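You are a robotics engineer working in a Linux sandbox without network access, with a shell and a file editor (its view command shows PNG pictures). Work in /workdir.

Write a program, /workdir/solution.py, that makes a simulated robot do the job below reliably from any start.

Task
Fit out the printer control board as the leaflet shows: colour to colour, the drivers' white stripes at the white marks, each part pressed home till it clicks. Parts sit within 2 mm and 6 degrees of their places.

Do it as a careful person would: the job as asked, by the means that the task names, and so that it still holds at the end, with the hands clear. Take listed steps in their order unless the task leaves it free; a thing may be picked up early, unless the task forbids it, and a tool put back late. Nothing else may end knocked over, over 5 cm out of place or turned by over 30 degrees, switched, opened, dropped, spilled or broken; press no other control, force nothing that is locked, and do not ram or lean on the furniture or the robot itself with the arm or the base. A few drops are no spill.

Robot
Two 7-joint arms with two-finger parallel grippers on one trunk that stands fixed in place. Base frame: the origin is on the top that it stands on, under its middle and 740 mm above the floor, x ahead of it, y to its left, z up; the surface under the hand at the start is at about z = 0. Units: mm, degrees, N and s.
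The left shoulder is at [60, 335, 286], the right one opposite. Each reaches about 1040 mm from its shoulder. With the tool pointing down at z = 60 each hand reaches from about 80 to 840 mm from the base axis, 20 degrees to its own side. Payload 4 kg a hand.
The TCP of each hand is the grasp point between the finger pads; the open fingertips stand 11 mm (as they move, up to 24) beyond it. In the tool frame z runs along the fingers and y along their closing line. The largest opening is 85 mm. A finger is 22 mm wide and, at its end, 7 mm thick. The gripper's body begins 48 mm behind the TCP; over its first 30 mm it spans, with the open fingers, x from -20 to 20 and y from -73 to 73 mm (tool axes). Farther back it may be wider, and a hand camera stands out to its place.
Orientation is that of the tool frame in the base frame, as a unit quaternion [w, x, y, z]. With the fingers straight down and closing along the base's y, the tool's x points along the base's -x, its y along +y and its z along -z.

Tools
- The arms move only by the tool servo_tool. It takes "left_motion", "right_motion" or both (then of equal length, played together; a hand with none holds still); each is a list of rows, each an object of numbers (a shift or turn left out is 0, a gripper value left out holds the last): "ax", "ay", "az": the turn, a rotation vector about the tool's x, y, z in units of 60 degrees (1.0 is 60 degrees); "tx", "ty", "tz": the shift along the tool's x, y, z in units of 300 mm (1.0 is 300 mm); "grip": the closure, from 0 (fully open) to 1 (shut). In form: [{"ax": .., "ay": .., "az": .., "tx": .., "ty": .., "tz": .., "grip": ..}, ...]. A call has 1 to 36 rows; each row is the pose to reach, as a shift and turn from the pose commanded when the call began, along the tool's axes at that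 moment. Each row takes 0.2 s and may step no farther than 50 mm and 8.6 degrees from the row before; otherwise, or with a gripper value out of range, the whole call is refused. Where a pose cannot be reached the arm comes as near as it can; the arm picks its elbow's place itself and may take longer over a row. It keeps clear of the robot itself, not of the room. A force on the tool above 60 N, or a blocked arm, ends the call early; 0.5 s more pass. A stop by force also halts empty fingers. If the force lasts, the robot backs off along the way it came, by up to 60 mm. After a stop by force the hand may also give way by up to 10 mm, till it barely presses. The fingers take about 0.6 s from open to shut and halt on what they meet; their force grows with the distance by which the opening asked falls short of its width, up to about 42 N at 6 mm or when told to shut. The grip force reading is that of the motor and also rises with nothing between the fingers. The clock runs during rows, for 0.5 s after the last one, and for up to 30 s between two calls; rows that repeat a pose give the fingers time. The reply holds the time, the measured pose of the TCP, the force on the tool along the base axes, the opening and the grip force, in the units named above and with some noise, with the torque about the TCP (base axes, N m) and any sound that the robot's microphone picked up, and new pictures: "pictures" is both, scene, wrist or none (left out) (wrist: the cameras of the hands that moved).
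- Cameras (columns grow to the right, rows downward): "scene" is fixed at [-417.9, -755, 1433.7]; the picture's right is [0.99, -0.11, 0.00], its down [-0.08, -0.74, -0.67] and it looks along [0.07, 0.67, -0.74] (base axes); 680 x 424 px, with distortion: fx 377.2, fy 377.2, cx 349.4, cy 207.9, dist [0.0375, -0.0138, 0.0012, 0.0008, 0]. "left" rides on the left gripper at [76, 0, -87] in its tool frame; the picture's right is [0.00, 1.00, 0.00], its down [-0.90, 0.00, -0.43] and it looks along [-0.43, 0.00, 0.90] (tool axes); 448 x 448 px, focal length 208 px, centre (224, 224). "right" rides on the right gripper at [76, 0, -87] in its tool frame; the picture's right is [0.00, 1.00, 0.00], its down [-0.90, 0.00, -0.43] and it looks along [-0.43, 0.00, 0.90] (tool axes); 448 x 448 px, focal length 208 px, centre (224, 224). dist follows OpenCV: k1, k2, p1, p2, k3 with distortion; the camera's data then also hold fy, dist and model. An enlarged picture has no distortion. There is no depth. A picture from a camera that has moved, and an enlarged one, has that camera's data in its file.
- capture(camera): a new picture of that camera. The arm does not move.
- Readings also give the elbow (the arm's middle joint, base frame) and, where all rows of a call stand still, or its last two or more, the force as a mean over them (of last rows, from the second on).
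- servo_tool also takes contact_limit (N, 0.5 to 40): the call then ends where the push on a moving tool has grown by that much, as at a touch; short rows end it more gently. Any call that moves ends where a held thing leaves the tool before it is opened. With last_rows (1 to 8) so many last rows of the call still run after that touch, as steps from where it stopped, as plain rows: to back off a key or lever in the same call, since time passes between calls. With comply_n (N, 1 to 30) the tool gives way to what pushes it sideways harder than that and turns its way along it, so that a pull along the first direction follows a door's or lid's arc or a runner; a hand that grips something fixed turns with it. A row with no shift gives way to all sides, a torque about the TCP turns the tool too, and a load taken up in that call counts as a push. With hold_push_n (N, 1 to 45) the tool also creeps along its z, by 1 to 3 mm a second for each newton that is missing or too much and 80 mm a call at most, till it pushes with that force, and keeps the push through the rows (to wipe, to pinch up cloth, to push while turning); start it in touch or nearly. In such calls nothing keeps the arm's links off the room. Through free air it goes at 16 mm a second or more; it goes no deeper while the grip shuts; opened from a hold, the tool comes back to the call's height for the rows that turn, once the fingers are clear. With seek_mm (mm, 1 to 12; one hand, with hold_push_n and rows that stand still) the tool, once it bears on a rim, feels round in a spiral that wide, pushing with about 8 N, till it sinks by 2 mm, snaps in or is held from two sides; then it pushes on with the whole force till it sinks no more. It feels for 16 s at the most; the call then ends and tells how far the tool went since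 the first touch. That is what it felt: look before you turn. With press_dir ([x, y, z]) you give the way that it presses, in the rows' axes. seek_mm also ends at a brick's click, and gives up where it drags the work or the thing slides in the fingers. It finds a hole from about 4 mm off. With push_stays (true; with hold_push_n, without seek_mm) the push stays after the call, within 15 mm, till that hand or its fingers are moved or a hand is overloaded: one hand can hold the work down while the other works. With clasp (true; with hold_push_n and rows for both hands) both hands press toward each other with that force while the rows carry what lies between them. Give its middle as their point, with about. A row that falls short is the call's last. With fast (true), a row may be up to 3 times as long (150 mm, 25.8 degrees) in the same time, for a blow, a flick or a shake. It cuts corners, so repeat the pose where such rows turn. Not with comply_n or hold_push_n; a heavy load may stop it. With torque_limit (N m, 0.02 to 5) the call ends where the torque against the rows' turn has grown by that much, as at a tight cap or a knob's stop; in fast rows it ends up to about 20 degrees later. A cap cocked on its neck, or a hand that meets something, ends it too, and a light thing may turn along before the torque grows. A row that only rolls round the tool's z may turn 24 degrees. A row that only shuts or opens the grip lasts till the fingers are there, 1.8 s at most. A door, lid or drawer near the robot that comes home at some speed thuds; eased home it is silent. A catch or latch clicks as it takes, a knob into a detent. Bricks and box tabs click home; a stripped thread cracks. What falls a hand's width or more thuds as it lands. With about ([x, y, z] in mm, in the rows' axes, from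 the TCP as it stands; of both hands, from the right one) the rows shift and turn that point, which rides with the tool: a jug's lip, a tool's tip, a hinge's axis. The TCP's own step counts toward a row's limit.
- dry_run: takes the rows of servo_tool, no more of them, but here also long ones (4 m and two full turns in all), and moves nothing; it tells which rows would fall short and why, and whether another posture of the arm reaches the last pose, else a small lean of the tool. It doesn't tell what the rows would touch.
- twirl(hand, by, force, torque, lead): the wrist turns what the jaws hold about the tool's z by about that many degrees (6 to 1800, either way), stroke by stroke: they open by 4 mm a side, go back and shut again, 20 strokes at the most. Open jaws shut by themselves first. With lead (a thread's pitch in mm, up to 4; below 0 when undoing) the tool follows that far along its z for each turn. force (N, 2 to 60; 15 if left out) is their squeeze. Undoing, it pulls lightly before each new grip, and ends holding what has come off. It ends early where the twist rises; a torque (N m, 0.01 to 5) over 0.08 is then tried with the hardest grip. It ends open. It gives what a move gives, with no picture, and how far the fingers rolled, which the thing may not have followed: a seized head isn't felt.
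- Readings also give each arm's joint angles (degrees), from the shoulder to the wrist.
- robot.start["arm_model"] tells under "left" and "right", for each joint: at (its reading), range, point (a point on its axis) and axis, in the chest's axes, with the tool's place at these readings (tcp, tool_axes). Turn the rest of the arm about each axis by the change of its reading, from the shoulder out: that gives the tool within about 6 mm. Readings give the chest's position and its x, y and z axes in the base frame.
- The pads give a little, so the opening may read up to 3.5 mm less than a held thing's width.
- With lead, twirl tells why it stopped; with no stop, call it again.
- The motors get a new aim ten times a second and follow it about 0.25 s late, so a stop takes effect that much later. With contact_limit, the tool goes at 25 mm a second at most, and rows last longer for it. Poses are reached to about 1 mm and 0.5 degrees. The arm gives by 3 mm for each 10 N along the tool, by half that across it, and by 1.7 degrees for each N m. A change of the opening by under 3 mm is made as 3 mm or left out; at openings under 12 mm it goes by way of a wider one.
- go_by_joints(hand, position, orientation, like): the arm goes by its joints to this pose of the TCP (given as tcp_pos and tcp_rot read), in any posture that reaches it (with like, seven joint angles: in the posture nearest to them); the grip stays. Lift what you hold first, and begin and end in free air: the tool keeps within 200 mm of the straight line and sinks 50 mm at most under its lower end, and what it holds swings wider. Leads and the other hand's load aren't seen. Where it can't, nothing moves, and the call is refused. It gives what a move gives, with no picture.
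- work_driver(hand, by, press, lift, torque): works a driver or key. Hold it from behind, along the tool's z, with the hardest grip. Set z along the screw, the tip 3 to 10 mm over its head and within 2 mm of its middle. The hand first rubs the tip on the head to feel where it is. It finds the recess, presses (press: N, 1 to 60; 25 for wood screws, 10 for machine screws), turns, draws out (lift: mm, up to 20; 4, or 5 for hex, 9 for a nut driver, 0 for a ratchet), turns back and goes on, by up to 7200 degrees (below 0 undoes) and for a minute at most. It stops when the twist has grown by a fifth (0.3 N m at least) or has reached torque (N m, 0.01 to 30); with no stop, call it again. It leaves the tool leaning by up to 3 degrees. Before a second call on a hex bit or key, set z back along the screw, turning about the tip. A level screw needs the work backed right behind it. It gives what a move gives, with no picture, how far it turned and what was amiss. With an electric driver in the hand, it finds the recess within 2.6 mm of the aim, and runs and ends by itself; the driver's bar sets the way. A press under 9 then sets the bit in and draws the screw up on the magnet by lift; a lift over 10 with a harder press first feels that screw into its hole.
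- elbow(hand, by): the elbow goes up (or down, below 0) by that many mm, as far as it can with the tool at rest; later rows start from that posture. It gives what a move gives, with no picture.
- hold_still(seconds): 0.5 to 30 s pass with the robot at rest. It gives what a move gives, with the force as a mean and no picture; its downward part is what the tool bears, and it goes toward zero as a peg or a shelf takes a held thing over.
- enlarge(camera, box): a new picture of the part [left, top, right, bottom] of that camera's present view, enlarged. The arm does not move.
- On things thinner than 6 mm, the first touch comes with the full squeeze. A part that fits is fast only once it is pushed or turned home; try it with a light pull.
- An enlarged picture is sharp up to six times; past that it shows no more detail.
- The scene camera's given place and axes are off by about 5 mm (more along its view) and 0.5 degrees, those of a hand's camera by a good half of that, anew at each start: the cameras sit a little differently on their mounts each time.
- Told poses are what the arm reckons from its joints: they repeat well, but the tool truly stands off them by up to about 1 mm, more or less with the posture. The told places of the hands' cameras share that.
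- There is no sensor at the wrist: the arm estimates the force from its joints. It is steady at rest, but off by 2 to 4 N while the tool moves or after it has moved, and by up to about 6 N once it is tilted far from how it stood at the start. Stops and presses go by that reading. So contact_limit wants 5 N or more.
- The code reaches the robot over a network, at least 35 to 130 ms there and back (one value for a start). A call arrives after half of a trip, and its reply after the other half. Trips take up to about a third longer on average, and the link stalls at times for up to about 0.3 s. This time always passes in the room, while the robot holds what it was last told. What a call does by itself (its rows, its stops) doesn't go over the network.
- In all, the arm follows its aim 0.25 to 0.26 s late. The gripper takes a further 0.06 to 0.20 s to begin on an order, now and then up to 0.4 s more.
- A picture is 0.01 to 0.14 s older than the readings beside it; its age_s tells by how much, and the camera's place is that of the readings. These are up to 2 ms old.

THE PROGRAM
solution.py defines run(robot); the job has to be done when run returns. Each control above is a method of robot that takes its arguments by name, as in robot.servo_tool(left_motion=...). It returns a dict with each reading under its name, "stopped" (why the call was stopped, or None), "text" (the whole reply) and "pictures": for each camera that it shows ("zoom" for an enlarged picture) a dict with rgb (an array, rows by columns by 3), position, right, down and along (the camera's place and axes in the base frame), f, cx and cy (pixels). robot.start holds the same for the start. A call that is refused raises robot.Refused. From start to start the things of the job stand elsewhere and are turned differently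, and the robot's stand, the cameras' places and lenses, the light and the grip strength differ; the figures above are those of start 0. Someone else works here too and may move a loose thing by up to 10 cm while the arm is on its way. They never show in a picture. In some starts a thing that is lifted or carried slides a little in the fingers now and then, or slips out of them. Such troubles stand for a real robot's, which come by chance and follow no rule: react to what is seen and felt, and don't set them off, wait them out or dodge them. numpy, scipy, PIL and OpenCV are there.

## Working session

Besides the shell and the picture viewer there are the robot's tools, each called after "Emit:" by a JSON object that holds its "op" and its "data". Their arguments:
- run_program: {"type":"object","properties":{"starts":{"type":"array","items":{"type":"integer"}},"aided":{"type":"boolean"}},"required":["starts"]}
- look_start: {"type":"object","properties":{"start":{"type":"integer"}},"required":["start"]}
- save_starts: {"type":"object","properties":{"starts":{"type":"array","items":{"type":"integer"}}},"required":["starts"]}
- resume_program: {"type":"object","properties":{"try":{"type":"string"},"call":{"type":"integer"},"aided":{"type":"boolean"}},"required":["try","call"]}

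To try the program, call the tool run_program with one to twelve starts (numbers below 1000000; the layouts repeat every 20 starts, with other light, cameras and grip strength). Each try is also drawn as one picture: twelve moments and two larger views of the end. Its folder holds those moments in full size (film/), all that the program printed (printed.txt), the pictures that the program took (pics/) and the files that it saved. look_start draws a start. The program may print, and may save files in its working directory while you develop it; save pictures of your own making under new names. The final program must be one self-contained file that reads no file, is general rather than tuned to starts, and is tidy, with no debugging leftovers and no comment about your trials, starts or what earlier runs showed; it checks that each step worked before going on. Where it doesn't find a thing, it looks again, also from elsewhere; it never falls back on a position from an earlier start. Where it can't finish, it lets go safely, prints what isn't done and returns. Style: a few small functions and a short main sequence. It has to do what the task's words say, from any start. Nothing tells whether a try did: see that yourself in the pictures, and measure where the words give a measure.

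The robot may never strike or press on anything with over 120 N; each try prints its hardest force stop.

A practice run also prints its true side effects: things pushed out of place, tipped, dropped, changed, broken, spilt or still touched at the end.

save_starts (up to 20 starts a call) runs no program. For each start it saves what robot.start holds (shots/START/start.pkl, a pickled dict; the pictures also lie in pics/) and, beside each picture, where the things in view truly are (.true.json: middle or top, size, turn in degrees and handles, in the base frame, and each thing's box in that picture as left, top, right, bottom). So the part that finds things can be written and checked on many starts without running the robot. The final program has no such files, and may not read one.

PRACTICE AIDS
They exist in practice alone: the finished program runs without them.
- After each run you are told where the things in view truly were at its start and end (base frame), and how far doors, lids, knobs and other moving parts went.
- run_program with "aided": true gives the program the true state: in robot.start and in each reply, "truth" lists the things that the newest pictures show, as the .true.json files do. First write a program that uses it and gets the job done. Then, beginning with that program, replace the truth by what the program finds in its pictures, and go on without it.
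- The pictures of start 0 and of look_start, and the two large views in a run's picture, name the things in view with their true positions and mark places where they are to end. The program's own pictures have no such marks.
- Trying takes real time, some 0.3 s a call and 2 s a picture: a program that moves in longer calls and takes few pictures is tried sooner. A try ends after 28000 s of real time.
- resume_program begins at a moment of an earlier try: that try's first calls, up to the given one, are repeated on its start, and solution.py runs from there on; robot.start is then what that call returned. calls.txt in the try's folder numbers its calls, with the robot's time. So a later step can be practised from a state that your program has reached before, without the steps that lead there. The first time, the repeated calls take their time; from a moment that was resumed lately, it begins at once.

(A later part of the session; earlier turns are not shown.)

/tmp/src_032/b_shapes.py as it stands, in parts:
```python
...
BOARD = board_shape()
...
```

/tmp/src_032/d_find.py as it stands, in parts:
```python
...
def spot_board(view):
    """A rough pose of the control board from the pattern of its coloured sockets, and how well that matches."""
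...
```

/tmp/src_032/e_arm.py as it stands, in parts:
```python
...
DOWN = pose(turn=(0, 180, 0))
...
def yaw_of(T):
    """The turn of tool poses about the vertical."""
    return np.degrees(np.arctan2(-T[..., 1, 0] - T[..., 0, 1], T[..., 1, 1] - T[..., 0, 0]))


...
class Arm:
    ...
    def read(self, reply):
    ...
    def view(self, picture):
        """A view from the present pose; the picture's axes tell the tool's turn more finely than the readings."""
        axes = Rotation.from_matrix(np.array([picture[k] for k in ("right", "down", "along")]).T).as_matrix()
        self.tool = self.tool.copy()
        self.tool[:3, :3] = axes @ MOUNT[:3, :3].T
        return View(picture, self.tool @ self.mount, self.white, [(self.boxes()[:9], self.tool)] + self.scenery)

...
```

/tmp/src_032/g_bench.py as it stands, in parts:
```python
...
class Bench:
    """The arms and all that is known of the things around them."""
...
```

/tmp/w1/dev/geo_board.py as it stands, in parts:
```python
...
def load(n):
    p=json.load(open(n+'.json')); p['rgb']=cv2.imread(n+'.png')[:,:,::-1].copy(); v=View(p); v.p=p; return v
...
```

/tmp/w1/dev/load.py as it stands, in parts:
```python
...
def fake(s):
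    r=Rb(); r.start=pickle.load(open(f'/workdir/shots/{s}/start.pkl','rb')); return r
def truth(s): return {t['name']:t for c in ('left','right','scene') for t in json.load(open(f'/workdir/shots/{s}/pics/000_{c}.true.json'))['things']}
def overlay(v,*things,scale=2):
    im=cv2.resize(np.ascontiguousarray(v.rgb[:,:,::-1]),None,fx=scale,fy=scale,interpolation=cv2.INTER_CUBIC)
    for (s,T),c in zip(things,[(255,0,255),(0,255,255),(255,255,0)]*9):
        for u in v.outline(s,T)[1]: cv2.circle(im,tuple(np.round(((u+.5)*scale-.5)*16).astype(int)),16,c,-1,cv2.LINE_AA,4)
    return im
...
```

Emit:
{"op": "run_program", "data": {"starts": [1000,1001,1002,1003,1004,1005,1006,1007,1008,1009]}}

```text
start 1000: the program ran to its end; ended at 1128 s after 856 calls; force stops 0; side effects: none; picture: runs/032_start1000/film.png
truly, at the start (base frame, mm): printer control board middle [289.0, -72.0, 25.0], turned -89.0 degrees; red heat sink middle [326.0, 234.0, 14.0], turned 29.0 degrees; green heat sink middle [340.0, 107.0, 14.0], turned 40.0 degrees; blue heat sink middle [403.0, 154.0, 14.0], turned -173.0 degrees; yellow heat sink middle [388.0, 122.0, 14.0], turned -89.0 degrees; red fuse middle [275.0, -304.0, 11.0], turned -28.0 degrees; blue fuse middle [236.0, -335.0, 11.0], turned -109.0 degrees; green terminal block middle [270.0, -229.0, 15.0], turned -47.0 degrees; orange terminal block middle [303.0, -211.0, 15.0], turned 80.0 degrees; radio module middle [305.0, -363.0, 15.0], turned -108.0 degrees; fan bridge middle [368.0, -295.0, 14.0], turned -90.0 degrees; control board leaflet middle [593.0, -57.0, 133.0], turned -93.0 degrees; fuse parts board middle [308.0, -295.0, 8.0], turned -90.0 degrees; driver parts board middle [309.0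, 160.0, 8.0], turned -89.0 degrees
truly, at the end (base frame, mm): printer control board middle [289.0, -72.0, 25.0], turned -88.0 degrees; red stepper driver middle [316.0, -30.0, 22.0], turned -88.0 degrees; green stepper driver middle [317.0, -58.0, 22.0], turned -88.0 degrees; blue stepper driver middle [318.0, -86.0, 22.0], turned -88.0 degrees; yellow stepper driver middle [318.0, -114.0, 22.0], turned -88.0 degrees; red heat sink middle [315.0, -30.0, 33.0], turned -179.0 degrees; green heat sink middle [316.0, -58.0, 33.0], turned 1.0 degrees; blue heat sink middle [317.0, -86.0, 33.0], turned 1.0 degrees; yellow heat sink middle [317.0, -114.0, 33.0], turned -179.0 degrees; red fuse middle [259.0, -77.0, 26.0], turned -88.0 degrees; blue fuse middle [260.0, -103.0, 26.0], turned -88.0 degrees; green terminal block middle [258.0, -9.0, 26.0], turned -89.0 degrees; orange terminal block middle [259.0, -45.0, 26.0], turned -88.0 degrees; radio module middle [261.0, -137.0, 24.0], turned -88.0 degrees; fan bridge middle [317.0, -72.0, 47.0], turned -88.0 degrees; teal t-shirt middle [225.0, 477.0, 44.0], its own corners (two of the hem, then the upper outer ends) [[234.0, 383.0, 4.0], [206.0, 487.0, 2.0], [354.0, 396.0, 12.0], [166.0, 408.0, 1.0]], the middle of its top edge [258.0, 587.0, 5.0], 12% lying open

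start 1001: the program ran to its end; ended at 1279 s after 931 calls; force stops 0; side effects: none; picture: runs/032_start1001/film.png
truly, at the start (base frame, mm): printer control board middle [302.0, -173.0, 25.0], turned -85.0 degrees; red heat sink middle [375.0, 126.0, 14.0], turned 162.0 degrees; green heat sink middle [320.0, 62.0, 14.0], turned -153.0 degrees; blue heat sink middle [395.0, 55.0, 14.0], turned -164.0 degrees; yellow heat sink middle [353.0, 76.0, 14.0], turned -82.0 degrees; red fuse middle [200.0, -393.0, 11.0], turned -179.0 degrees; blue fuse middle [238.0, -455.0, 19.0], turned -90.0 degrees; green terminal block middle [201.0, -319.0, 15.0], turned -35.0 degrees; orange terminal block middle [254.0, -314.0, 15.0], turned -107.0 degrees; radio module middle [290.0, -435.0, 17.0], turned -90.0 degrees; fan bridge middle [368.0, -395.0, 14.0], turned -90.0 degrees; control board leaflet middle [553.0, -125.0, 133.0], turned -86.0 degrees; fuse parts board middle [308.0, -395.0, 8.0], turned -90.0 degrees; driver parts board middle [308.0, 55.0, 8.0], turned -90.0 degrees
truly, at the end (base frame, mm): printer control board middle [242.0, -158.0, 25.0], turned -87.0 degrees; red stepper driver middle [268.0, -115.0, 22.0], turned -87.0 degrees; green stepper driver middle [269.0, -143.0, 22.0], turned -87.0 degrees; blue stepper driver middle [271.0, -171.0, 22.0], turned -87.0 degrees; yellow stepper driver middle [273.0, -199.0, 22.0], turned -87.0 degrees; red heat sink middle [267.0, -115.0, 33.0], turned 4.0 degrees; green heat sink middle [268.0, -143.0, 33.0], turned 93.0 degrees; blue heat sink middle [270.0, -171.0, 33.0], turned -176.0 degrees; yellow heat sink middle [272.0, -199.0, 33.0], turned 94.0 degrees; red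 fuse middle [213.0, -164.0, 26.0], turned 93.0 degrees; blue fuse middle [214.0, -190.0, 27.0], turned 93.0 degrees; green terminal block middle [209.0, -96.0, 26.0], turned -86.0 degrees; orange terminal block middle [211.0, -132.0, 26.0], turned -86.0 degrees; radio module middle [216.0, -224.0, 24.0], turned 94.0 degrees; fan bridge middle [270.0, -157.0, 47.0], turned -87.0 degrees; teal t-shirt middle [225.0, 377.0, 44.0], its own corners (two of the hem, then the upper outer ends) [[234.0, 283.0, 4.0], [206.0, 387.0, 2.0], [354.0, 296.0, 12.0], [166.0, 308.0, 1.0]], the middle of its top edge [258.0, 487.0, 5.0], 12% lying open

start 1002: the program ran to its end; ended at 1207 s after 858 calls; force stops 0; side effects: none; picture: runs/032_start1002/film.png
truly, at the start (base frame, mm): printer control board middle [323.0, -173.0, 25.0], turned 32.0 degrees; red stepper driver middle [235.0, 93.0, 13.0], turned -88.0 degrees; green stepper driver middle [238.0, 13.0, 13.0], turned -88.0 degrees; blue stepper driver middle [285.0, 95.0, 13.0], turned -88.0 degrees; yellow stepper driver middle [288.0, 15.0, 13.0], turned -88.0 degrees; red heat sink middle [344.0, -8.0, 14.0], turned 62.0 degrees; green heat sink middle [352.0, 41.0, 14.0], turned -16.0 degrees; blue heat sink middle [394.0, 30.0, 14.0], turned -128.0 degrees; yellow heat sink middle [347.0, 134.0, 14.0], turned -118.0 degrees; red fuse middle [298.0, -394.0, 11.0], turned 166.0 degrees; blue fuse middle [328.0, -345.0, 11.0], turned -17.0 degrees; green terminal block middle [242.0, -323.0, 15.0], turned -7.0 degrees; orange terminal block middle [242.0, -379.0, 15.0], turned -147.0 degrees; radio module middle [290.0, -435.0, 17.0], turned -90.0 degrees; fan bridge middle [368.0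, -395.0, 14.0], turned -90.0 degrees; control board leaflet middle [609.0, -241.0, 133.0], turned -90.0 degrees
truly, at the end (base frame, mm): printer control board middle [323.0, -172.0, 25.0], turned 32.0 degrees; red stepper driver middle [272.0, -171.0, 22.0], turned 32.0 degrees; green stepper driver middle [296.0, -156.0, 22.0], turned 32.0 degrees; blue stepper driver middle [320.0, -141.0, 22.0], turned 33.0 degrees; yellow stepper driver middle [343.0, -126.0, 22.0], turned 32.0 degrees; red heat sink middle [273.0, -172.0, 33.0], turned -148.0 degrees; green heat sink middle [296.0, -157.0, 33.0], turned -57.0 degrees; blue heat sink middle [320.0, -142.0, 33.0], turned 123.0 degrees; yellow heat sink middle [344.0, -127.0, 33.0], turned -148.0 degrees; red fuse middle [342.0, -196.0, 27.0], turned 32.0 degrees; blue fuse middle [364.0, -181.0, 26.0], turned 32.0 degrees; green terminal block middle [285.0, -231.0, 26.0], turned 32.0 degrees; orange terminal block middle [315.0, -212.0, 26.0], turned 32.0 degrees; radio module middle [393.0, -163.0, 24.0], turned -149.0 degrees; fan bridge middle [308.0, -148.0, 47.0], turned 32.0 degrees; teal t-shirt middle [225.0, 377.0, 44.0], its own corners (two of the hem, then the upper outer ends) [[234.0, 283.0, 4.0], [206.0, 387.0, 2.0], [354.0, 296.0, 12.0], [166.0, 308.0, 1.0]], the middle of its top edge [258.0, 487.0, 5.0], 12% lying open

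start 1003: the program ran to its end; ended at 18 s after 4 calls; force stops 0; side effects: none; picture: runs/032_start1003/film.png
truly, at the start (base frame, mm): printer control board middle [264.0, -210.0, 25.0], turned -92.0 degrees; green heat sink middle [324.0, 43.0, 14.0], turned 7.0 degrees; blue heat sink middle [371.0, 3.0, 14.0], turned -82.0 degrees; yellow heat sink middle [387.0, -48.0, 14.0], turned -17.0 degrees; red fuse middle [212.0, -449.0, 11.0], turned -128.0 degrees; blue fuse middle [321.0, -482.0, 11.0], turned -142.0 degrees; green terminal block middle [228.0, -341.0, 10.0], turned -179.0 degrees; orange terminal block middle [281.0, -368.0, 15.0], turned -76.0 degrees; radio module middle [290.0, -485.0, 17.0], turned -90.0 degrees; fan bridge middle [382.0, -501.0, 14.0], turned -85.0 degrees; control board leaflet middle [569.0, -225.0, 133.0], turned -97.0 degrees; fuse parts board middle [308.0, -445.0, 8.0], turned -90.0 degrees; driver parts board middle [298.0, 9.0, 8.0], turned -91.0 degrees
truly, at the end (base frame, mm): printer control board middle [264.0, -210.0, 25.0], turned -92.0 degrees; green heat sink middle [324.0, 43.0, 14.0], turned 7.0 degrees; blue heat sink middle [371.0, 3.0, 14.0], turned -82.0 degrees; yellow heat sink middle [387.0, -48.0, 14.0], turned -17.0 degrees; red fuse middle [212.0, -449.0, 11.0], turned -128.0 degrees; blue fuse middle [321.0, -482.0, 11.0], turned -142.0 degrees; green terminal block middle [228.0, -341.0, 10.0], turned -179.0 degrees; orange terminal block middle [281.0, -368.0, 15.0], turned -76.0 degrees; radio module middle [290.0, -485.0, 17.0], turned -90.0 degrees; fan bridge middle [382.0, -501.0, 14.0], turned -85.0 degrees; teal t-shirt middle [225.0, 327.0,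 44.0], its own corners (two of the hem, then the upper outer ends) [[234.0, 233.0, 4.0], [206.0, 337.0, 2.0], [354.0, 246.0, 12.0], [166.0, 258.0, 1.0]], the middle of its top edge [258.0, 437.0, 5.0], 12% lying open
Stopped: the left arm finds no place to look from. Not fitted: red driver, green driver, blue driver, yellow driver, red heatsink, green heatsink, blue heatsink, yellow heatsink, red fuse, blue fuse, green terminal block, orange terminal block, purple radio module, teal fan bridge

start 1004: the program ran to its end; ended at 18 s after 4 calls; force stops 0; side effects: none; picture: runs/032_start1004/film.png
truly, at the start (base frame, mm): printer control board middle [291.0, -93.0, 25.0], turned -167.0 degrees; red heat sink middle [400.0, 198.0, 14.0], turned 141.0 degrees; green heat sink middle [379.0, 76.0, 14.0], turned 123.0 degrees; blue heat sink middle [406.0, 226.0, 14.0], turned -90.0 degrees; yellow heat sink middle [380.0, 158.0, 14.0], turned 122.0 degrees; blue fuse middle [323.0, -355.0, 11.0], turned 35.0 degrees; green terminal block middle [234.0, -334.0, 15.0], turned -166.0 degrees; orange terminal block middle [269.0, -290.0, 15.0], turned 17.0 degrees; radio module middle [211.0, -370.0, 15.0], turned 51.0 degrees; fan bridge middle [368.0, -295.0, 14.0], turned -90.0 degrees; control board leaflet middle [593.0, -73.0, 133.0], turned -96.0 degrees; fuse parts board middle [308.0, -295.0, 8.0], turned -90.0 degrees; driver parts board middle [308.0, 155.0, 8.0], turned -90.0 degrees
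truly, at the end (base frame, mm): printer control board middle [291.0, -93.0, 25.0], turned -167.0 degrees; red heat sink middle [400.0, 198.0, 14.0], turned 141.0 degrees; green heat sink middle [379.0, 76.0, 14.0], turned 123.0 degrees; blue heat sink middle [406.0, 226.0, 14.0], turned -90.0 degrees; yellow heat sink middle [380.0, 158.0, 14.0], turned 122.0 degrees; red fuse middle [283.0, -219.0, 11.0], turned 93.0 degrees; blue fuse middle [323.0, -355.0, 11.0], turned 35.0 degrees; green terminal block middle [234.0, -334.0, 15.0], turned -166.0 degrees; orange terminal block middle [269.0, -290.0, 15.0], turned 17.0 degrees; radio module middle [211.0, -370.0, 15.0], turned 51.0 degrees; fan bridge middle [368.0, -295.0, 14.0], turned -90.0 degrees; teal t-shirt middle [225.0, 477.0, 44.0], its own corners (two of the hem, then the upper outer ends) [[234.0, 383.0, 4.0], [206.0, 487.0, 2.0], [354.0, 396.0, 12.0], [166.0, 408.0, 1.0]], the middle of its top edge [258.0, 587.0, 5.0], 12% lying open
Stopped: the left arm finds no place to look from. Not fitted: red driver, green driver, blue driver, yellow driver, red heatsink, green heatsink, blue heatsink, yellow heatsink, red fuse, blue fuse, green terminal block, orange terminal block, purple radio module, teal fan bridge

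start 1005: the program ran to its end; ended at 1230 s after 942 calls; force stops 0; side effects: none; picture: runs/032_start1005/film.png
truly, at the start (base frame, mm): printer control board middle [291.0, 34.0, 25.0], turned -91.0 degrees; red stepper driver middle [233.0, 295.0, 13.0], turned -90.0 degrees; green stepper driver middle [233.0, 215.0, 13.0], turned -90.0 degrees; blue stepper driver middle [283.0, 295.0, 13.0], turned -90.0 degrees; yellow stepper driver middle [283.0, 215.0, 13.0], turned -90.0 degrees; red heat sink middle [405.0, 277.0, 14.0], turned -25.0 degrees; green heat sink middle [395.0, 248.0, 14.0], turned -90.0 degrees; blue heat sink middle [381.0, 330.0, 14.0], turned 57.0 degrees; yellow heat sink middle [258.0, 330.0, 14.0], turned -157.0 degrees; red fuse middle [286.0, -176.0, 11.0], turned -104.0 degrees; blue fuse middle [322.0, -172.0, 11.0], turned -119.0 degrees; green terminal block middle [255.0, -161.0, 15.0], turned -99.0 degrees; orange terminal block middle [202.0, -130.0, 15.0], turned -120.0 degrees; radio module middle [283.0, -252.0, 15.0], turned -69.0 degrees; fan bridge middle [398.0, -181.0, 14.0], turned -100.0 degrees; control board leaflet middle [576.0, 0.0, 133.0], turned -93.0 degrees
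truly, at the end (base frame, mm): printer control board middle [291.0, 34.0, 25.0], turned -91.0 degrees; red stepper driver middle [319.0, 76.0, 22.0], turned -91.0 degrees; green stepper driver middle [319.0, 48.0, 22.0], turned -91.0 degrees; blue stepper driver middle [319.0, 20.0, 22.0], turned -91.0 degrees; yellow stepper driver middle [318.0, -8.0, 22.0], turned -91.0 degrees; red heat sink middle [318.0, 76.0, 33.0], turned 180.0 degrees; green heat sink middle [318.0, 48.0, 33.0], turned 179.0 degrees; blue heat sink middle [318.0, 20.0, 33.0], turned 180.0 degrees; yellow heat sink middle [317.0, -8.0, 33.0], turned -91.0 degrees; red fuse middle [261.0, 30.0, 26.0], turned 89.0 degrees; blue fuse middle [261.0, 4.0, 26.0], turned -91.0 degrees; green terminal block middle [262.0, 98.0, 26.0], turned -91.0 degrees; orange terminal block middle [261.0, 62.0, 26.0], turned -91.0 degrees; radio module middle [260.0, -30.0, 24.0], turned 89.0 degrees; fan bridge middle [319.0, 34.0, 47.0], turned -91.0 degrees; teal t-shirt middle [225.0, 577.0, 44.0], its own corners (two of the hem, then the upper outer ends) [[234.0, 483.0, 4.0], [206.0, 587.0, 2.0], [354.0, 496.0, 12.0], [166.0, 508.0, 1.0]], the middle of its top edge [258.0, 687.0, 5.0], 12% lying open

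start 1006: the program ran to its end; ended at 1244 s after 913 calls; force stops 0; side effects: none; picture: runs/032_start1006/film.png
truly, at the start (base frame, mm): printer control board middle [295.0, 30.0, 25.0], turned -90.0 degrees; blue stepper driver middle [288.0, 298.0, 13.0], turned -90.0 degrees; yellow stepper driver middle [287.0, 218.0, 13.0], turned -90.0 degrees; red heat sink middle [394.0, 223.0, 14.0], turned 63.0 degrees; green heat sink middle [346.0, 327.0, 14.0], turned -33.0 degrees; blue heat sink middle [405.0, 253.0, 14.0], turned 29.0 degrees; yellow heat sink middle [343.0, 271.0, 14.0], turned 26.0 degrees; red fuse middle [258.0, -221.0, 11.0], turned -14.0 degrees; blue fuse middle [235.0, -269.0, 11.0], turned -55.0 degrees; green terminal block middle [278.0, -208.0, 15.0], turned -161.0 degrees; orange terminal block middle [220.0, -114.0, 15.0], turned 39.0 degrees; radio module middle [290.0, -274.0, 15.0], turned 38.0 degrees; fan bridge middle [374.0, -137.0, 14.0], turned 10.0 degrees; control board leaflet middle [579.0, -33.0, 133.0], turned -91.0 degrees; fuse parts board middle [308.0, -195.0, 8.0], turned -90.0 degrees; driver parts board middle [312.0, 258.0, 8.0], turned -90.0 degrees
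truly, at the end (base frame, mm): printer control board middle [295.0, 30.0, 25.0], turned -90.0 degrees; red stepper driver middle [323.0, 72.0, 22.0], turned -90.0 degrees; green stepper driver middle [323.0, 44.0, 22.0], turned -90.0 degrees; blue stepper driver middle [323.0, 16.0, 22.0], turned -90.0 degrees; yellow stepper driver middle [323.0, -12.0, 22.0], turned -90.0 degrees; red heat sink middle [322.0, 72.0, 33.0], turned 180.0 degrees; green heat sink middle [322.0, 44.0, 33.0], turned 90.0 degrees; blue heat sink middle [322.0, 16.0, 33.0], turned 179.0 degrees; yellow heat sink middle [322.0, -12.0, 33.0], turned -90.0 degrees; red fuse middle [265.0, 26.0, 27.0], turned -90.0 degrees; blue fuse middle [265.0, 0.0, 27.0], turned -90.0 degrees; green terminal block middle [265.0, 94.0, 26.0], turned -91.0 degrees; orange terminal block middle [265.0, 58.0, 26.0], turned -90.0 degrees; radio module middle [265.0, -34.0, 24.0], turned -90.0 degrees; fan bridge middle [323.0, 30.0, 47.0], turned -90.0 degrees; teal t-shirt middle [225.0, 577.0, 44.0], its own corners (two of the hem, then the upper outer ends) [[234.0, 483.0, 4.0], [206.0, 587.0, 2.0], [354.0, 496.0, 12.0], [166.0, 508.0, 1.0]], the middle of its top edge [258.0, 687.0, 5.0], 12% lying open

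start 1007: the program ran to its end; ended at 1151 s after 835 calls; force stops 0; side effects: none; picture: runs/032_start1007/film.png
truly, at the start (base frame, mm): printer control board middle [284.0, -281.0, 25.0], turned -171.0 degrees; red stepper driver middle [228.0, -4.0, 13.0], turned -87.0 degrees; green stepper driver middle [232.0, -84.0, 13.0], turned -87.0 degrees; blue stepper driver middle [277.0, -1.0, 13.0], turned -87.0 degrees; yellow stepper driver middle [282.0, -81.0, 13.0], turned -87.0 degrees; red heat sink middle [379.0, -96.0, 14.0], turned 110.0 degrees; green heat sink middle [263.0, 33.0, 14.0], turned -31.0 degrees; blue heat sink middle [342.0, -36.0, 14.0], turned -27.0 degrees; yellow heat sink middle [323.0, -86.0, 14.0], turned -99.0 degrees; red fuse middle [207.0, -491.0, 11.0], turned 156.0 degrees; blue fuse middle [238.0, -555.0, 19.0], turned -90.0 degrees; green terminal block middle [302.0, -470.0, 15.0], turned -153.0 degrees; orange terminal block middle [202.0, -440.0, 15.0], turned 162.0 degrees; radio module middle [295.0, -555.0, 15.0], turned 124.0 degrees; fan bridge middle [383.0, -571.0, 14.0], turned 89.0 degrees; control board leaflet middle [573.0, -225.0, 133.0], turned -83.0 degrees
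truly, at the end (base frame, mm): printer control board middle [284.0, -281.0, 25.0], turned -171.0 degrees; red stepper driver middle [329.0, -302.0, 22.0], turned -171.0 degrees; red heat sink middle [329.0, -301.0, 33.0], turned 9.0 degrees; red fuse middle [275.0, -252.0, 26.0], turned 9.0 degrees; blue fuse middle [249.0, -256.0, 26.0], turned 9.0 degrees; green terminal block middle [342.0, -241.0, 26.0], turned -171.0 degrees; orange terminal block middle [306.0, -247.0, 26.0], turned -171.0 degrees; radio module middle [215.0, -262.0, 24.0], turned -171.0 degrees; fan bridge middle [288.0, -308.0, 47.0], turned 9.0 degrees; teal t-shirt middle [225.0, 277.0, 44.0], its own corners (two of the hem, then the upper outer ends) [[234.0, 183.0, 4.0], [206.0, 287.0, 2.0], [354.0, 196.0, 12.0], [166.0, 208.0, 1.0]], the middle of its top edge [258.0, 387.0, 5.0], 12% lying open

start 1008: the program ran to its end; ended at 1096 s after 844 calls; force stops 0; side effects: none; picture: runs/032_start1008/film.png
truly, at the start (base frame, mm): printer control board middle [276.0, 33.0, 25.0], turned -91.0 degrees; red stepper driver middle [233.0, 295.0, 13.0], turned -90.0 degrees; green stepper driver middle [233.0, 215.0, 13.0], turned -90.0 degrees; blue stepper driver middle [283.0, 295.0, 13.0], turned -90.0 degrees; yellow stepper driver middle [283.0, 215.0, 13.0], turned -90.0 degrees; red heat sink middle [233.0, 325.0, 14.0], turned 101.0 degrees; green heat sink middle [342.0, 237.0, 14.0], turned 33.0 degrees; blue heat sink middle [388.0, 304.0, 14.0], turned -177.0 degrees; yellow heat sink middle [404.0, 265.0, 14.0], turned 83.0 degrees; red fuse middle [240.0, -220.0, 11.0], turned -73.0 degrees; blue fuse middle [328.0, -157.0, 11.0],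 turned 42.0 degrees; green terminal block middle [274.0, -203.0, 15.0], turned -76.0 degrees; orange terminal block middle [277.0, -169.0, 19.0], turned -94.0 degrees; radio module middle [268.0, -273.0, 15.0], turned 34.0 degrees; fan bridge middle [383.0, -248.0, 14.0], turned -105.0 degrees; control board leaflet middle [548.0, 117.0, 133.0], turned -91.0 degrees
truly, at the end (base frame, mm): printer control board middle [276.0, 33.0, 25.0], turned -91.0 degrees; blue stepper driver middle [304.0, 18.0, 22.0], turned -90.0 degrees; yellow stepper driver middle [304.0, -10.0, 22.0], turned -91.0 degrees; blue heat sink middle [303.0, 18.0, 33.0], turned -1.0 degrees; yellow heat sink middle [303.0, -10.0, 33.0], turned -91.0 degrees; red fuse middle [247.0, 29.0, 26.0], turned -91.0 degrees; blue fuse middle [246.0, 3.0, 26.0], turned -91.0 degrees; green terminal block middle [247.0, 97.0, 26.0], turned -91.0 degrees; orange terminal block middle [247.0, 61.0, 26.0], turned -91.0 degrees; radio module middle [245.0, -31.0, 24.0], turned -91.0 degrees; fan bridge middle [304.0, 32.0, 47.0], turned -91.0 degrees; teal t-shirt middle [225.0, 577.0, 44.0], its own corners (two of the hem, then the upper outer ends) [[234.0, 483.0, 4.0], [206.0, 587.0, 2.0], [354.0, 496.0, 12.0], [166.0, 508.0, 1.0]], the middle of its top edge [258.0, 687.0, 5.0], 12% lying open

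start 1009: the program ran to its end; ended at 2186 s after 935 calls; force stops 0; side effects: none; picture: runs/032_start1009/film.png
truly, at the start (base frame, mm): printer control board middle [324.0, 48.0, 25.0], turned -166.0 degrees; blue stepper driver middle [275.0, 305.0, 13.0], turned -93.0 degrees; yellow stepper driver middle [270.0, 225.0, 13.0], turned -93.0 degrees; red heat sink middle [346.0, 277.0, 14.0], turned 121.0 degrees; green heat sink middle [384.0, 283.0, 14.0], turned -56.0 degrees; blue heat sink middle [368.0, 327.0, 14.0], turned -42.0 degrees; yellow heat sink middle [293.0, 335.0, 14.0], turned -116.0 degrees; red fuse middle [252.0, -191.0, 11.0], turned 99.0 degrees; blue fuse middle [395.0, -133.0, 11.0], turned -76.0 degrees; green terminal block middle [204.0, -160.0, 15.0], turned 31.0 degrees; orange terminal block middle [292.0, -116.0, 15.0], turned -171.0 degrees; radio module middle [290.0, -235.0, 17.0], turned -90.0 degrees; fan bridge middle [372.0, -264.0, 14.0], turned 118.0 degrees; control board leaflet middle [597.0, -17.0, 133.0], turned -82.0 degrees; driver parts board middle [298.0, 264.0, 8.0], turned -93.0 degrees; fuse parts board middle [308.0, -195.0, 8.0], turned -90.0 degrees
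truly, at the end (base frame, mm): printer control board middle [324.0, 48.0, 25.0], turned -166.0 degrees; red stepper driver middle [371.0, 31.0, 22.0], turned -166.0 degrees; green stepper driver middle [344.0, 24.0, 22.0], turned -166.0 degrees; blue stepper driver middle [306.0, 234.0, 16.0], turned 113.0 degrees; yellow stepper driver middle [271.0, 231.0, 14.0], turned -90.0 degrees; red heat sink middle [388.0, 157.0, 7.0], turned 71.0 degrees; green heat sink middle [404.0, 162.0, 6.0], turned -73.0 degrees; blue heat sink middle [374.0, 258.0, 14.0], turned -17.0 degrees; yellow heat sink middle [285.0, 327.0, 15.0], turned -153.0 degrees; red fuse middle [252.0, -193.0, 11.0], turned 99.0 degrees; blue fuse middle [396.0, -137.0, 11.0], turned -77.0 degrees; green terminal block middle [204.0, -163.0, 15.0], turned 30.0 degrees; orange terminal block middle [293.0, -119.0, 15.0], turned -171.0 degrees; radio module middle [289.0, -238.0, 17.0], turned -91.0 degrees; fan bridge middle [371.0, -268.0, 14.0], turned 118.0 degrees; teal t-shirt middle [225.0, 577.0, 44.0], its own corners (two of the hem, then the upper outer ends) [[234.0, 483.0, 4.0], [206.0, 587.0, 2.0], [354.0, 496.0, 12.0], [166.0, 508.0, 1.0]], the middle of its top edge [258.0, 687.0, 5.0], 12% lying open
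Stopped: the blue driver could not be fitted. Not fitted: blue driver, yellow driver, red heatsink, green heatsink, blue heatsink, yellow heatsink, red fuse, blue fuse, green terminal block, orange terminal block, purple radio module, teal fan bridge
```

Emit:
{"op": "save_starts", "data": {"starts": [1003,1004,1009]}}

```text
shots/1003: start.pkl, pics/000_scene.true.json, pics/000_right.true.json, pics/000_left.true.json
shots/1004: start.pkl, pics/000_scene.true.json, pics/000_right.true.json, pics/000_left.true.json
shots/1009: start.pkl, pics/000_scene.true.json, pics/000_right.true.json, pics/000_left.true.json
```

```bash
cd /workdir; cat runs/032_start1003/calls.txt runs/032_start1004/calls.txt | cut -c1-250; ls runs/032_start1003/pics shots | head -80
```

```text
1 1.5 s servo_tool
2 9.2 s go_by_joints
3 10.2 s servo_tool
4 17.9 s go_by_joints
1 1.6 s servo_tool
2 9.7 s go_by_joints
3 10.6 s servo_tool
4 18.4 s go_by_joints
runs/032_start1003/pics:
000_left.json
000_left.png
000_right.json
000_right.png
000_scene.json
000_scene.png

shots:
0
1
10
1003
1004
1009
11
12
13
14
15
16
17
18
19
2
3
4
5
6
7
8
9
```

```bash
cd /workdir && cat > /tmp/t.py <<'EOF'
exec(open('/workdir/dev/load.py').read())
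ims=[]
for s in (1003,1004):
    b=Bench(fake(s)); t=truth(s)['printer control board']; print(s,t.get('centre') or t)
    for arm in b.arms:
        v=arm.view(arm.lens); sc,B=spot_board(v); print('  ',arm.side,'%.2f'%sc,B[:3,3],yaw_of(B@DOWN),arm.white, arm.tool[:3,3])
        ims.append(overlay(v,(BOARD,B),scale=2))
cv2.imwrite('dev/m.png',np.vstack([np.hstack(ims[:2]),np.hstack(ims[2:])]))
EOF
python3 /tmp/t.py; ls -la --time-style=full-iso runs/032_start*/film.png | awk '{print $7,$9}'
```

```text
1003 [264.0, -210.0, 25.0]
   left 0.30 [ 756.31 -398.75    0.  ] -9.000000000000014 [1.07 1.02 0.9 ] [537.5 -78.7 308.3]
   right 0.24 [ 258.34 -342.2     0.  ] 72.0 [1.04 1.02 0.94] [ 437.  -599.6  304.4]
1004 [291.0, -93.0, 25.0]
   left 0.32 [ 789.24 -312.99    0.  ] -0.0 [1.03 1.03 0.95] [585.5  79.5 258.7]
   right 0.07 [569.95 -90.25   0.  ] 129.0 [1.01 1.02 0.97] [ 533.8 -417.8  243.3]
00:00:00.000000000 runs/032_start1000/film.png
00:00:00.000000000 runs/032_start1001/film.png
00:00:00.000000000 runs/032_start1002/film.png
00:00:00.000000000 runs/032_start1003/film.png
00:00:00.000000000 runs/032_start1004/film.png
00:00:00.000000000 runs/032_start1005/film.png
00:00:00.000000000 runs/032_start1006/film.png
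00:00:00.000000000 runs/032_start1007/film.png
00:00:00.000000000 runs/032_start1008/film.png
00:00:00.000000000 runs/032_start1009/film.png
```

View /workdir/dev/m.png

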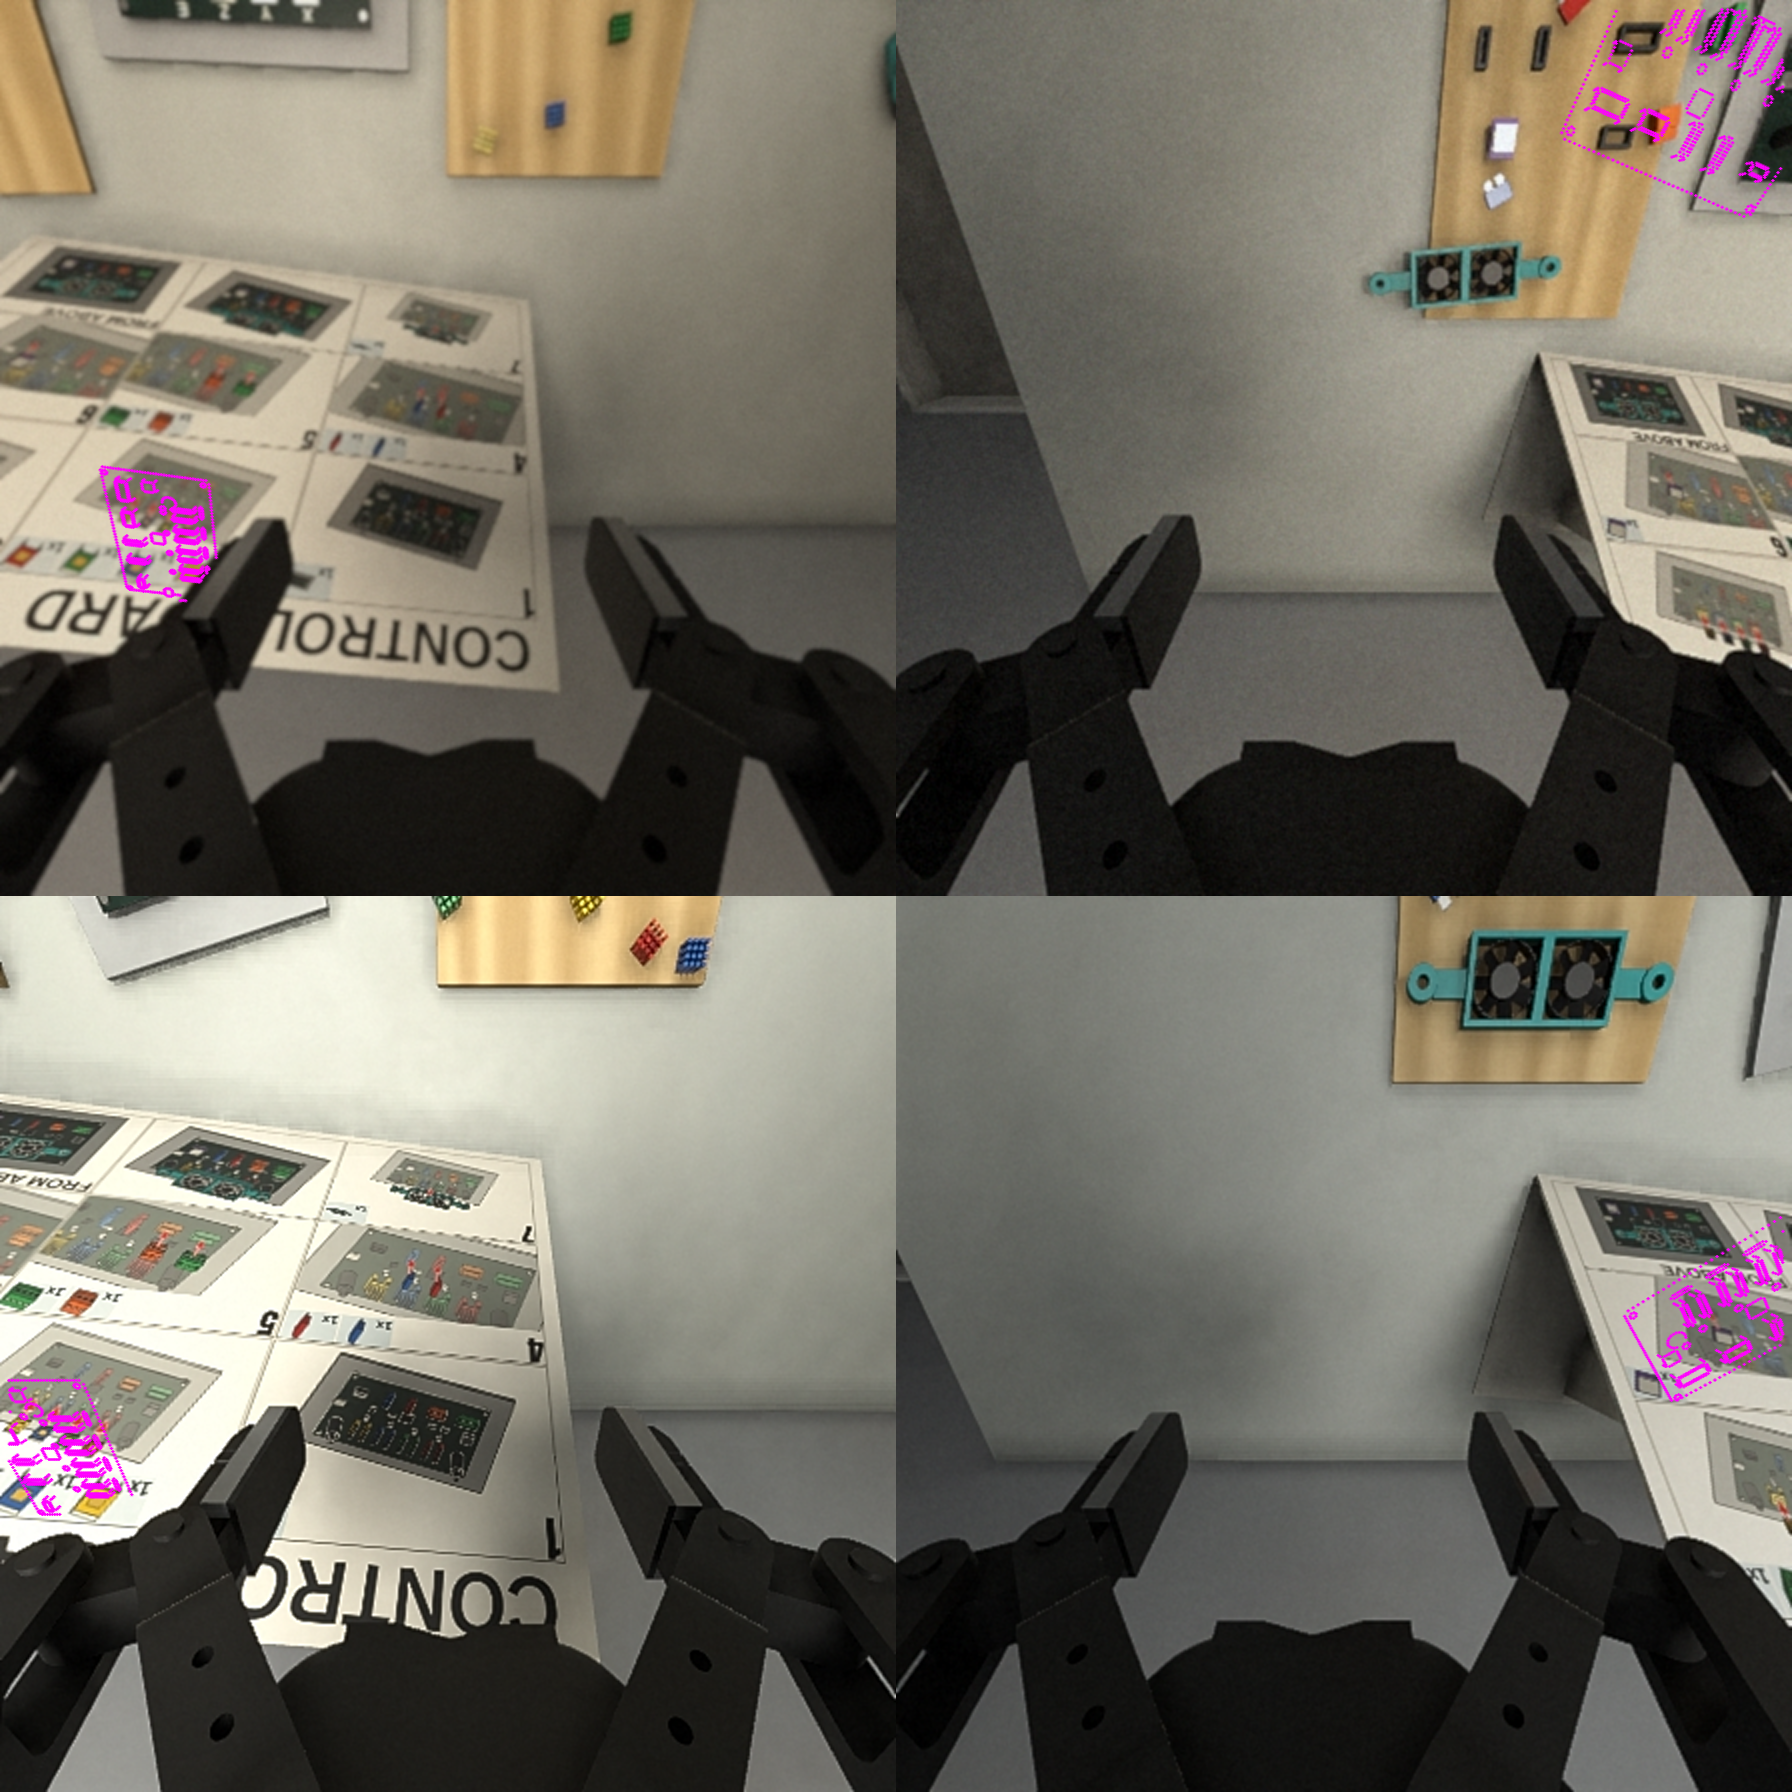

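View /workdir/runs/032_start1009/film.png

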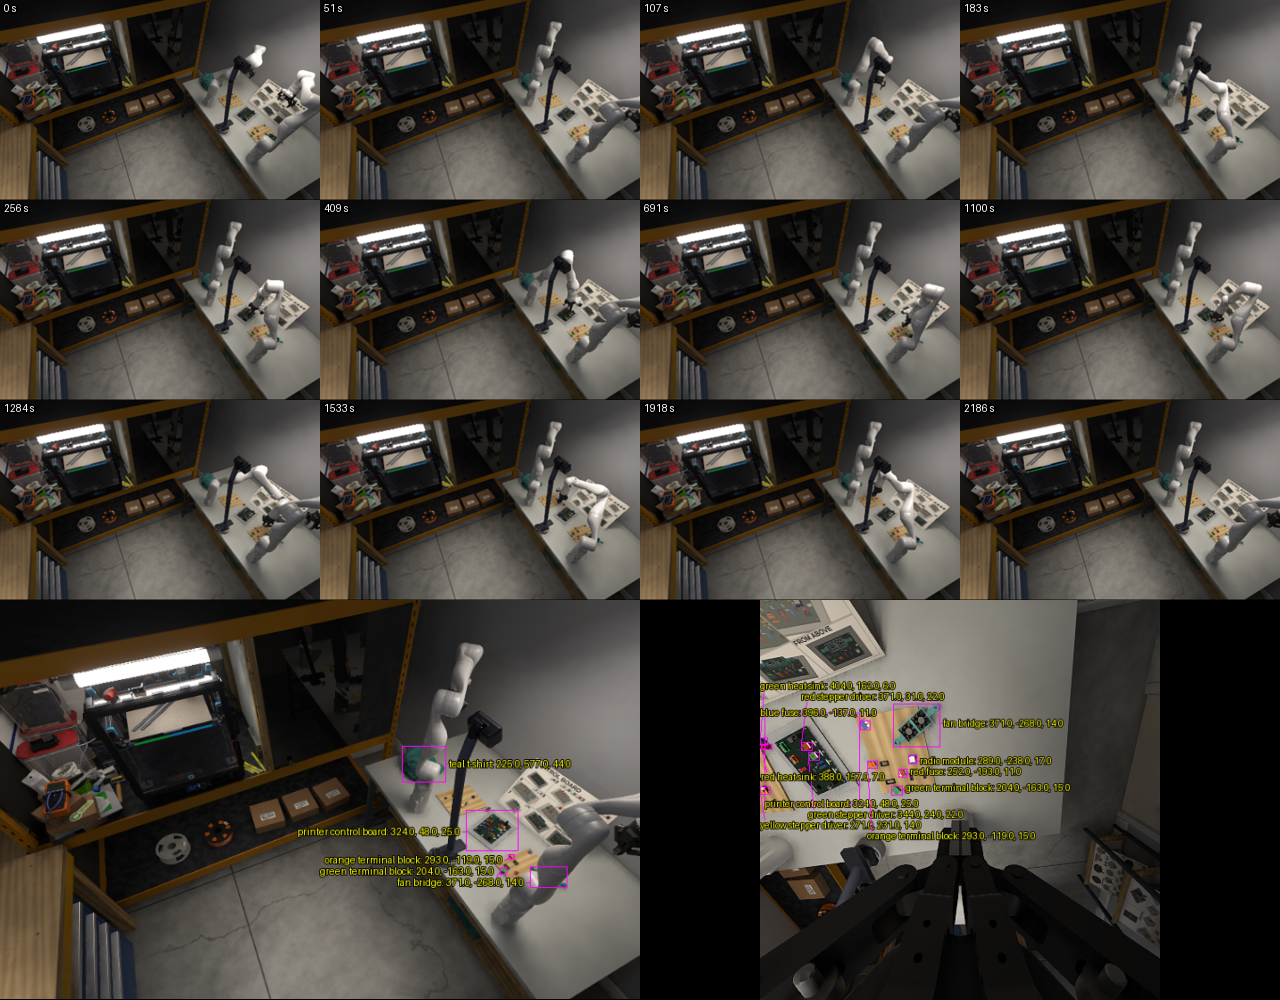

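```bash
cd /workdir && ls runs/032_start1009/pics | grep png | wc -l; ls runs/032_start1009/pics | grep png | tr '\n' ' ' | sed 's/.png//g' | cut -c1-4000; echo; awk '$4!="dry_run"' runs/032_start1009/calls.txt | awk 'NR>1 && $2-p>12 {print $1,$2,$4,"gap",$2-p} {p=$2}' | tr '\n' ';'
```

```text
147
000_left 000_right 000_scene 011_zoom 012_left 017_zoom 018_left 023_zoom 024_left 028_zoom 029_left 035_zoom 045_zoom 046_right 052_zoom 053_right 058_zoom 059_right 065_zoom 066_right 072_zoom 083_left 084_zoom 085_zoom 086_zoom 087_zoom 088_zoom 089_zoom 090_zoom 091_zoom 095_left 096_zoom 097_zoom 098_zoom 099_zoom 100_zoom 101_zoom 102_zoom 103_zoom 113_right 114_zoom 115_zoom 116_zoom 117_zoom 118_zoom 119_zoom 125_right 126_zoom 127_zoom 128_zoom 129_zoom 130_zoom 138_zoom 150_zoom 153_zoom 174_zoom 190_zoom 198_zoom 209_zoom 212_zoom 234_zoom 251_zoom 258_zoom 269_zoom 270_right 271_zoom 276_right 277_zoom 281_right 282_zoom 286_right 287_zoom 302_left 303_zoom 304_zoom 305_zoom 306_zoom 311_left 312_zoom 313_zoom 314_zoom 315_zoom 322_zoom 349_zoom 361_zoom 385_zoom 408_zoom 432_zoom 445_right 446_zoom 447_zoom 452_right 453_zoom 454_zoom 455_zoom 460_right 461_zoom 462_zoom 463_zoom 468_right 469_zoom 470_zoom 471_zoom 480_left 484_left 492_zoom 496_left 497_zoom 498_zoom 499_zoom 503_left 504_zoom 505_zoom 506_zoom 513_zoom 529_zoom 549_zoom 565_zoom 580_zoom 599_zoom 615_zoom 641_zoom 663_zoom 687_zoom 713_zoom 734_zoom 760_zoom 787_zoom 804_left 805_zoom 806_zoom 811_left 812_zoom 813_zoom 821_zoom 848_zoom 871_zoom 893_zoom 916_zoom 938_zoom 961_zoom 979_left 980_zoom 981_zoom 986_left 987_zoom 993_zoom 

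118 170.2 servo_tool gap 35.5;288 390.0 servo_tool gap 33.1;312 459.4 servo_tool gap 35.2;315 492.7 servo_tool gap 31.4;346 576.0 servo_tool gap 33;368 634.0 servo_tool gap 32;390 695.7 servo_tool gap 35.2;418 757.8 servo_tool gap 34.4;431 795.0 servo_tool gap 30.9;447 845.6 servo_tool gap 35.5;468 890.0 servo_tool gap 33.4;482 937.9 servo_tool gap 35.1;493 983.6 servo_tool gap 31.5;516 1043.1 servo_tool gap 35;531 1091.9 servo_tool gap 35;542 1137.7 servo_tool gap 31.6;564 1197.0 servo_tool gap 35;586 1257.3 servo_tool gap 31.8;611 1326.2 servo_tool gap 32.1;633 1385.2 servo_tool gap 35.2;651 1442.8 servo_tool gap 31.6;680 1513.3 servo_tool gap 34.2;697 1569.6 servo_tool gap 32.2;722 1639.2 servo_tool gap 31.4;763 1727.0 servo_tool gap 35.5;782 1787.2 servo_tool gap 31.4;812 1863.5 servo_tool gap 35.2;834 1919.5 servo_tool gap 32;857 1983.3 servo_tool gap 34.9;878 2038.3 servo_tool gap 32.1;900 2101.0 servo_tool gap 35.2;932 2177.9 servo_tool gap 33.6;
```

```bash
cd /workdir && cat > dev/t_pics.py <<'EOF'
import cv2,sys,glob,numpy as np
d,lo,hi,out=sys.argv[1],int(sys.argv[2]),int(sys.argv[3]),sys.argv[4]; S=int(sys.argv[5]) if len(sys.argv)>5 else 320; n=1920//S
fs=[f for f in sorted(glob.glob(d+'/pics/*.png'),key=lambda f:int(f.split('/')[-1].split('_')[0])) if lo<=int(f.split('/')[-1].split('_')[0])<=hi]
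ims=[]
for f in fs:
    im=cv2.resize(cv2.imread(f),(S,S),interpolation=cv2.INTER_AREA); cv2.putText(im,f.split('/')[-1][:-4],(5,18),0,.6,(0,255,255),2); ims.append(im)
while len(ims)%n: ims.append(0*ims[0])
cv2.imwrite(out,np.vstack([np.hstack(ims[i:i+n]) for i in range(0,len(ims),n)]))
EOF
python3 dev/t_pics.py runs/032_start1009 198 445 dev/m.png; python3 dev/t_pics.py runs/032_start1009 480 1000 dev/m2.png 240
```

```text
(no output)
```

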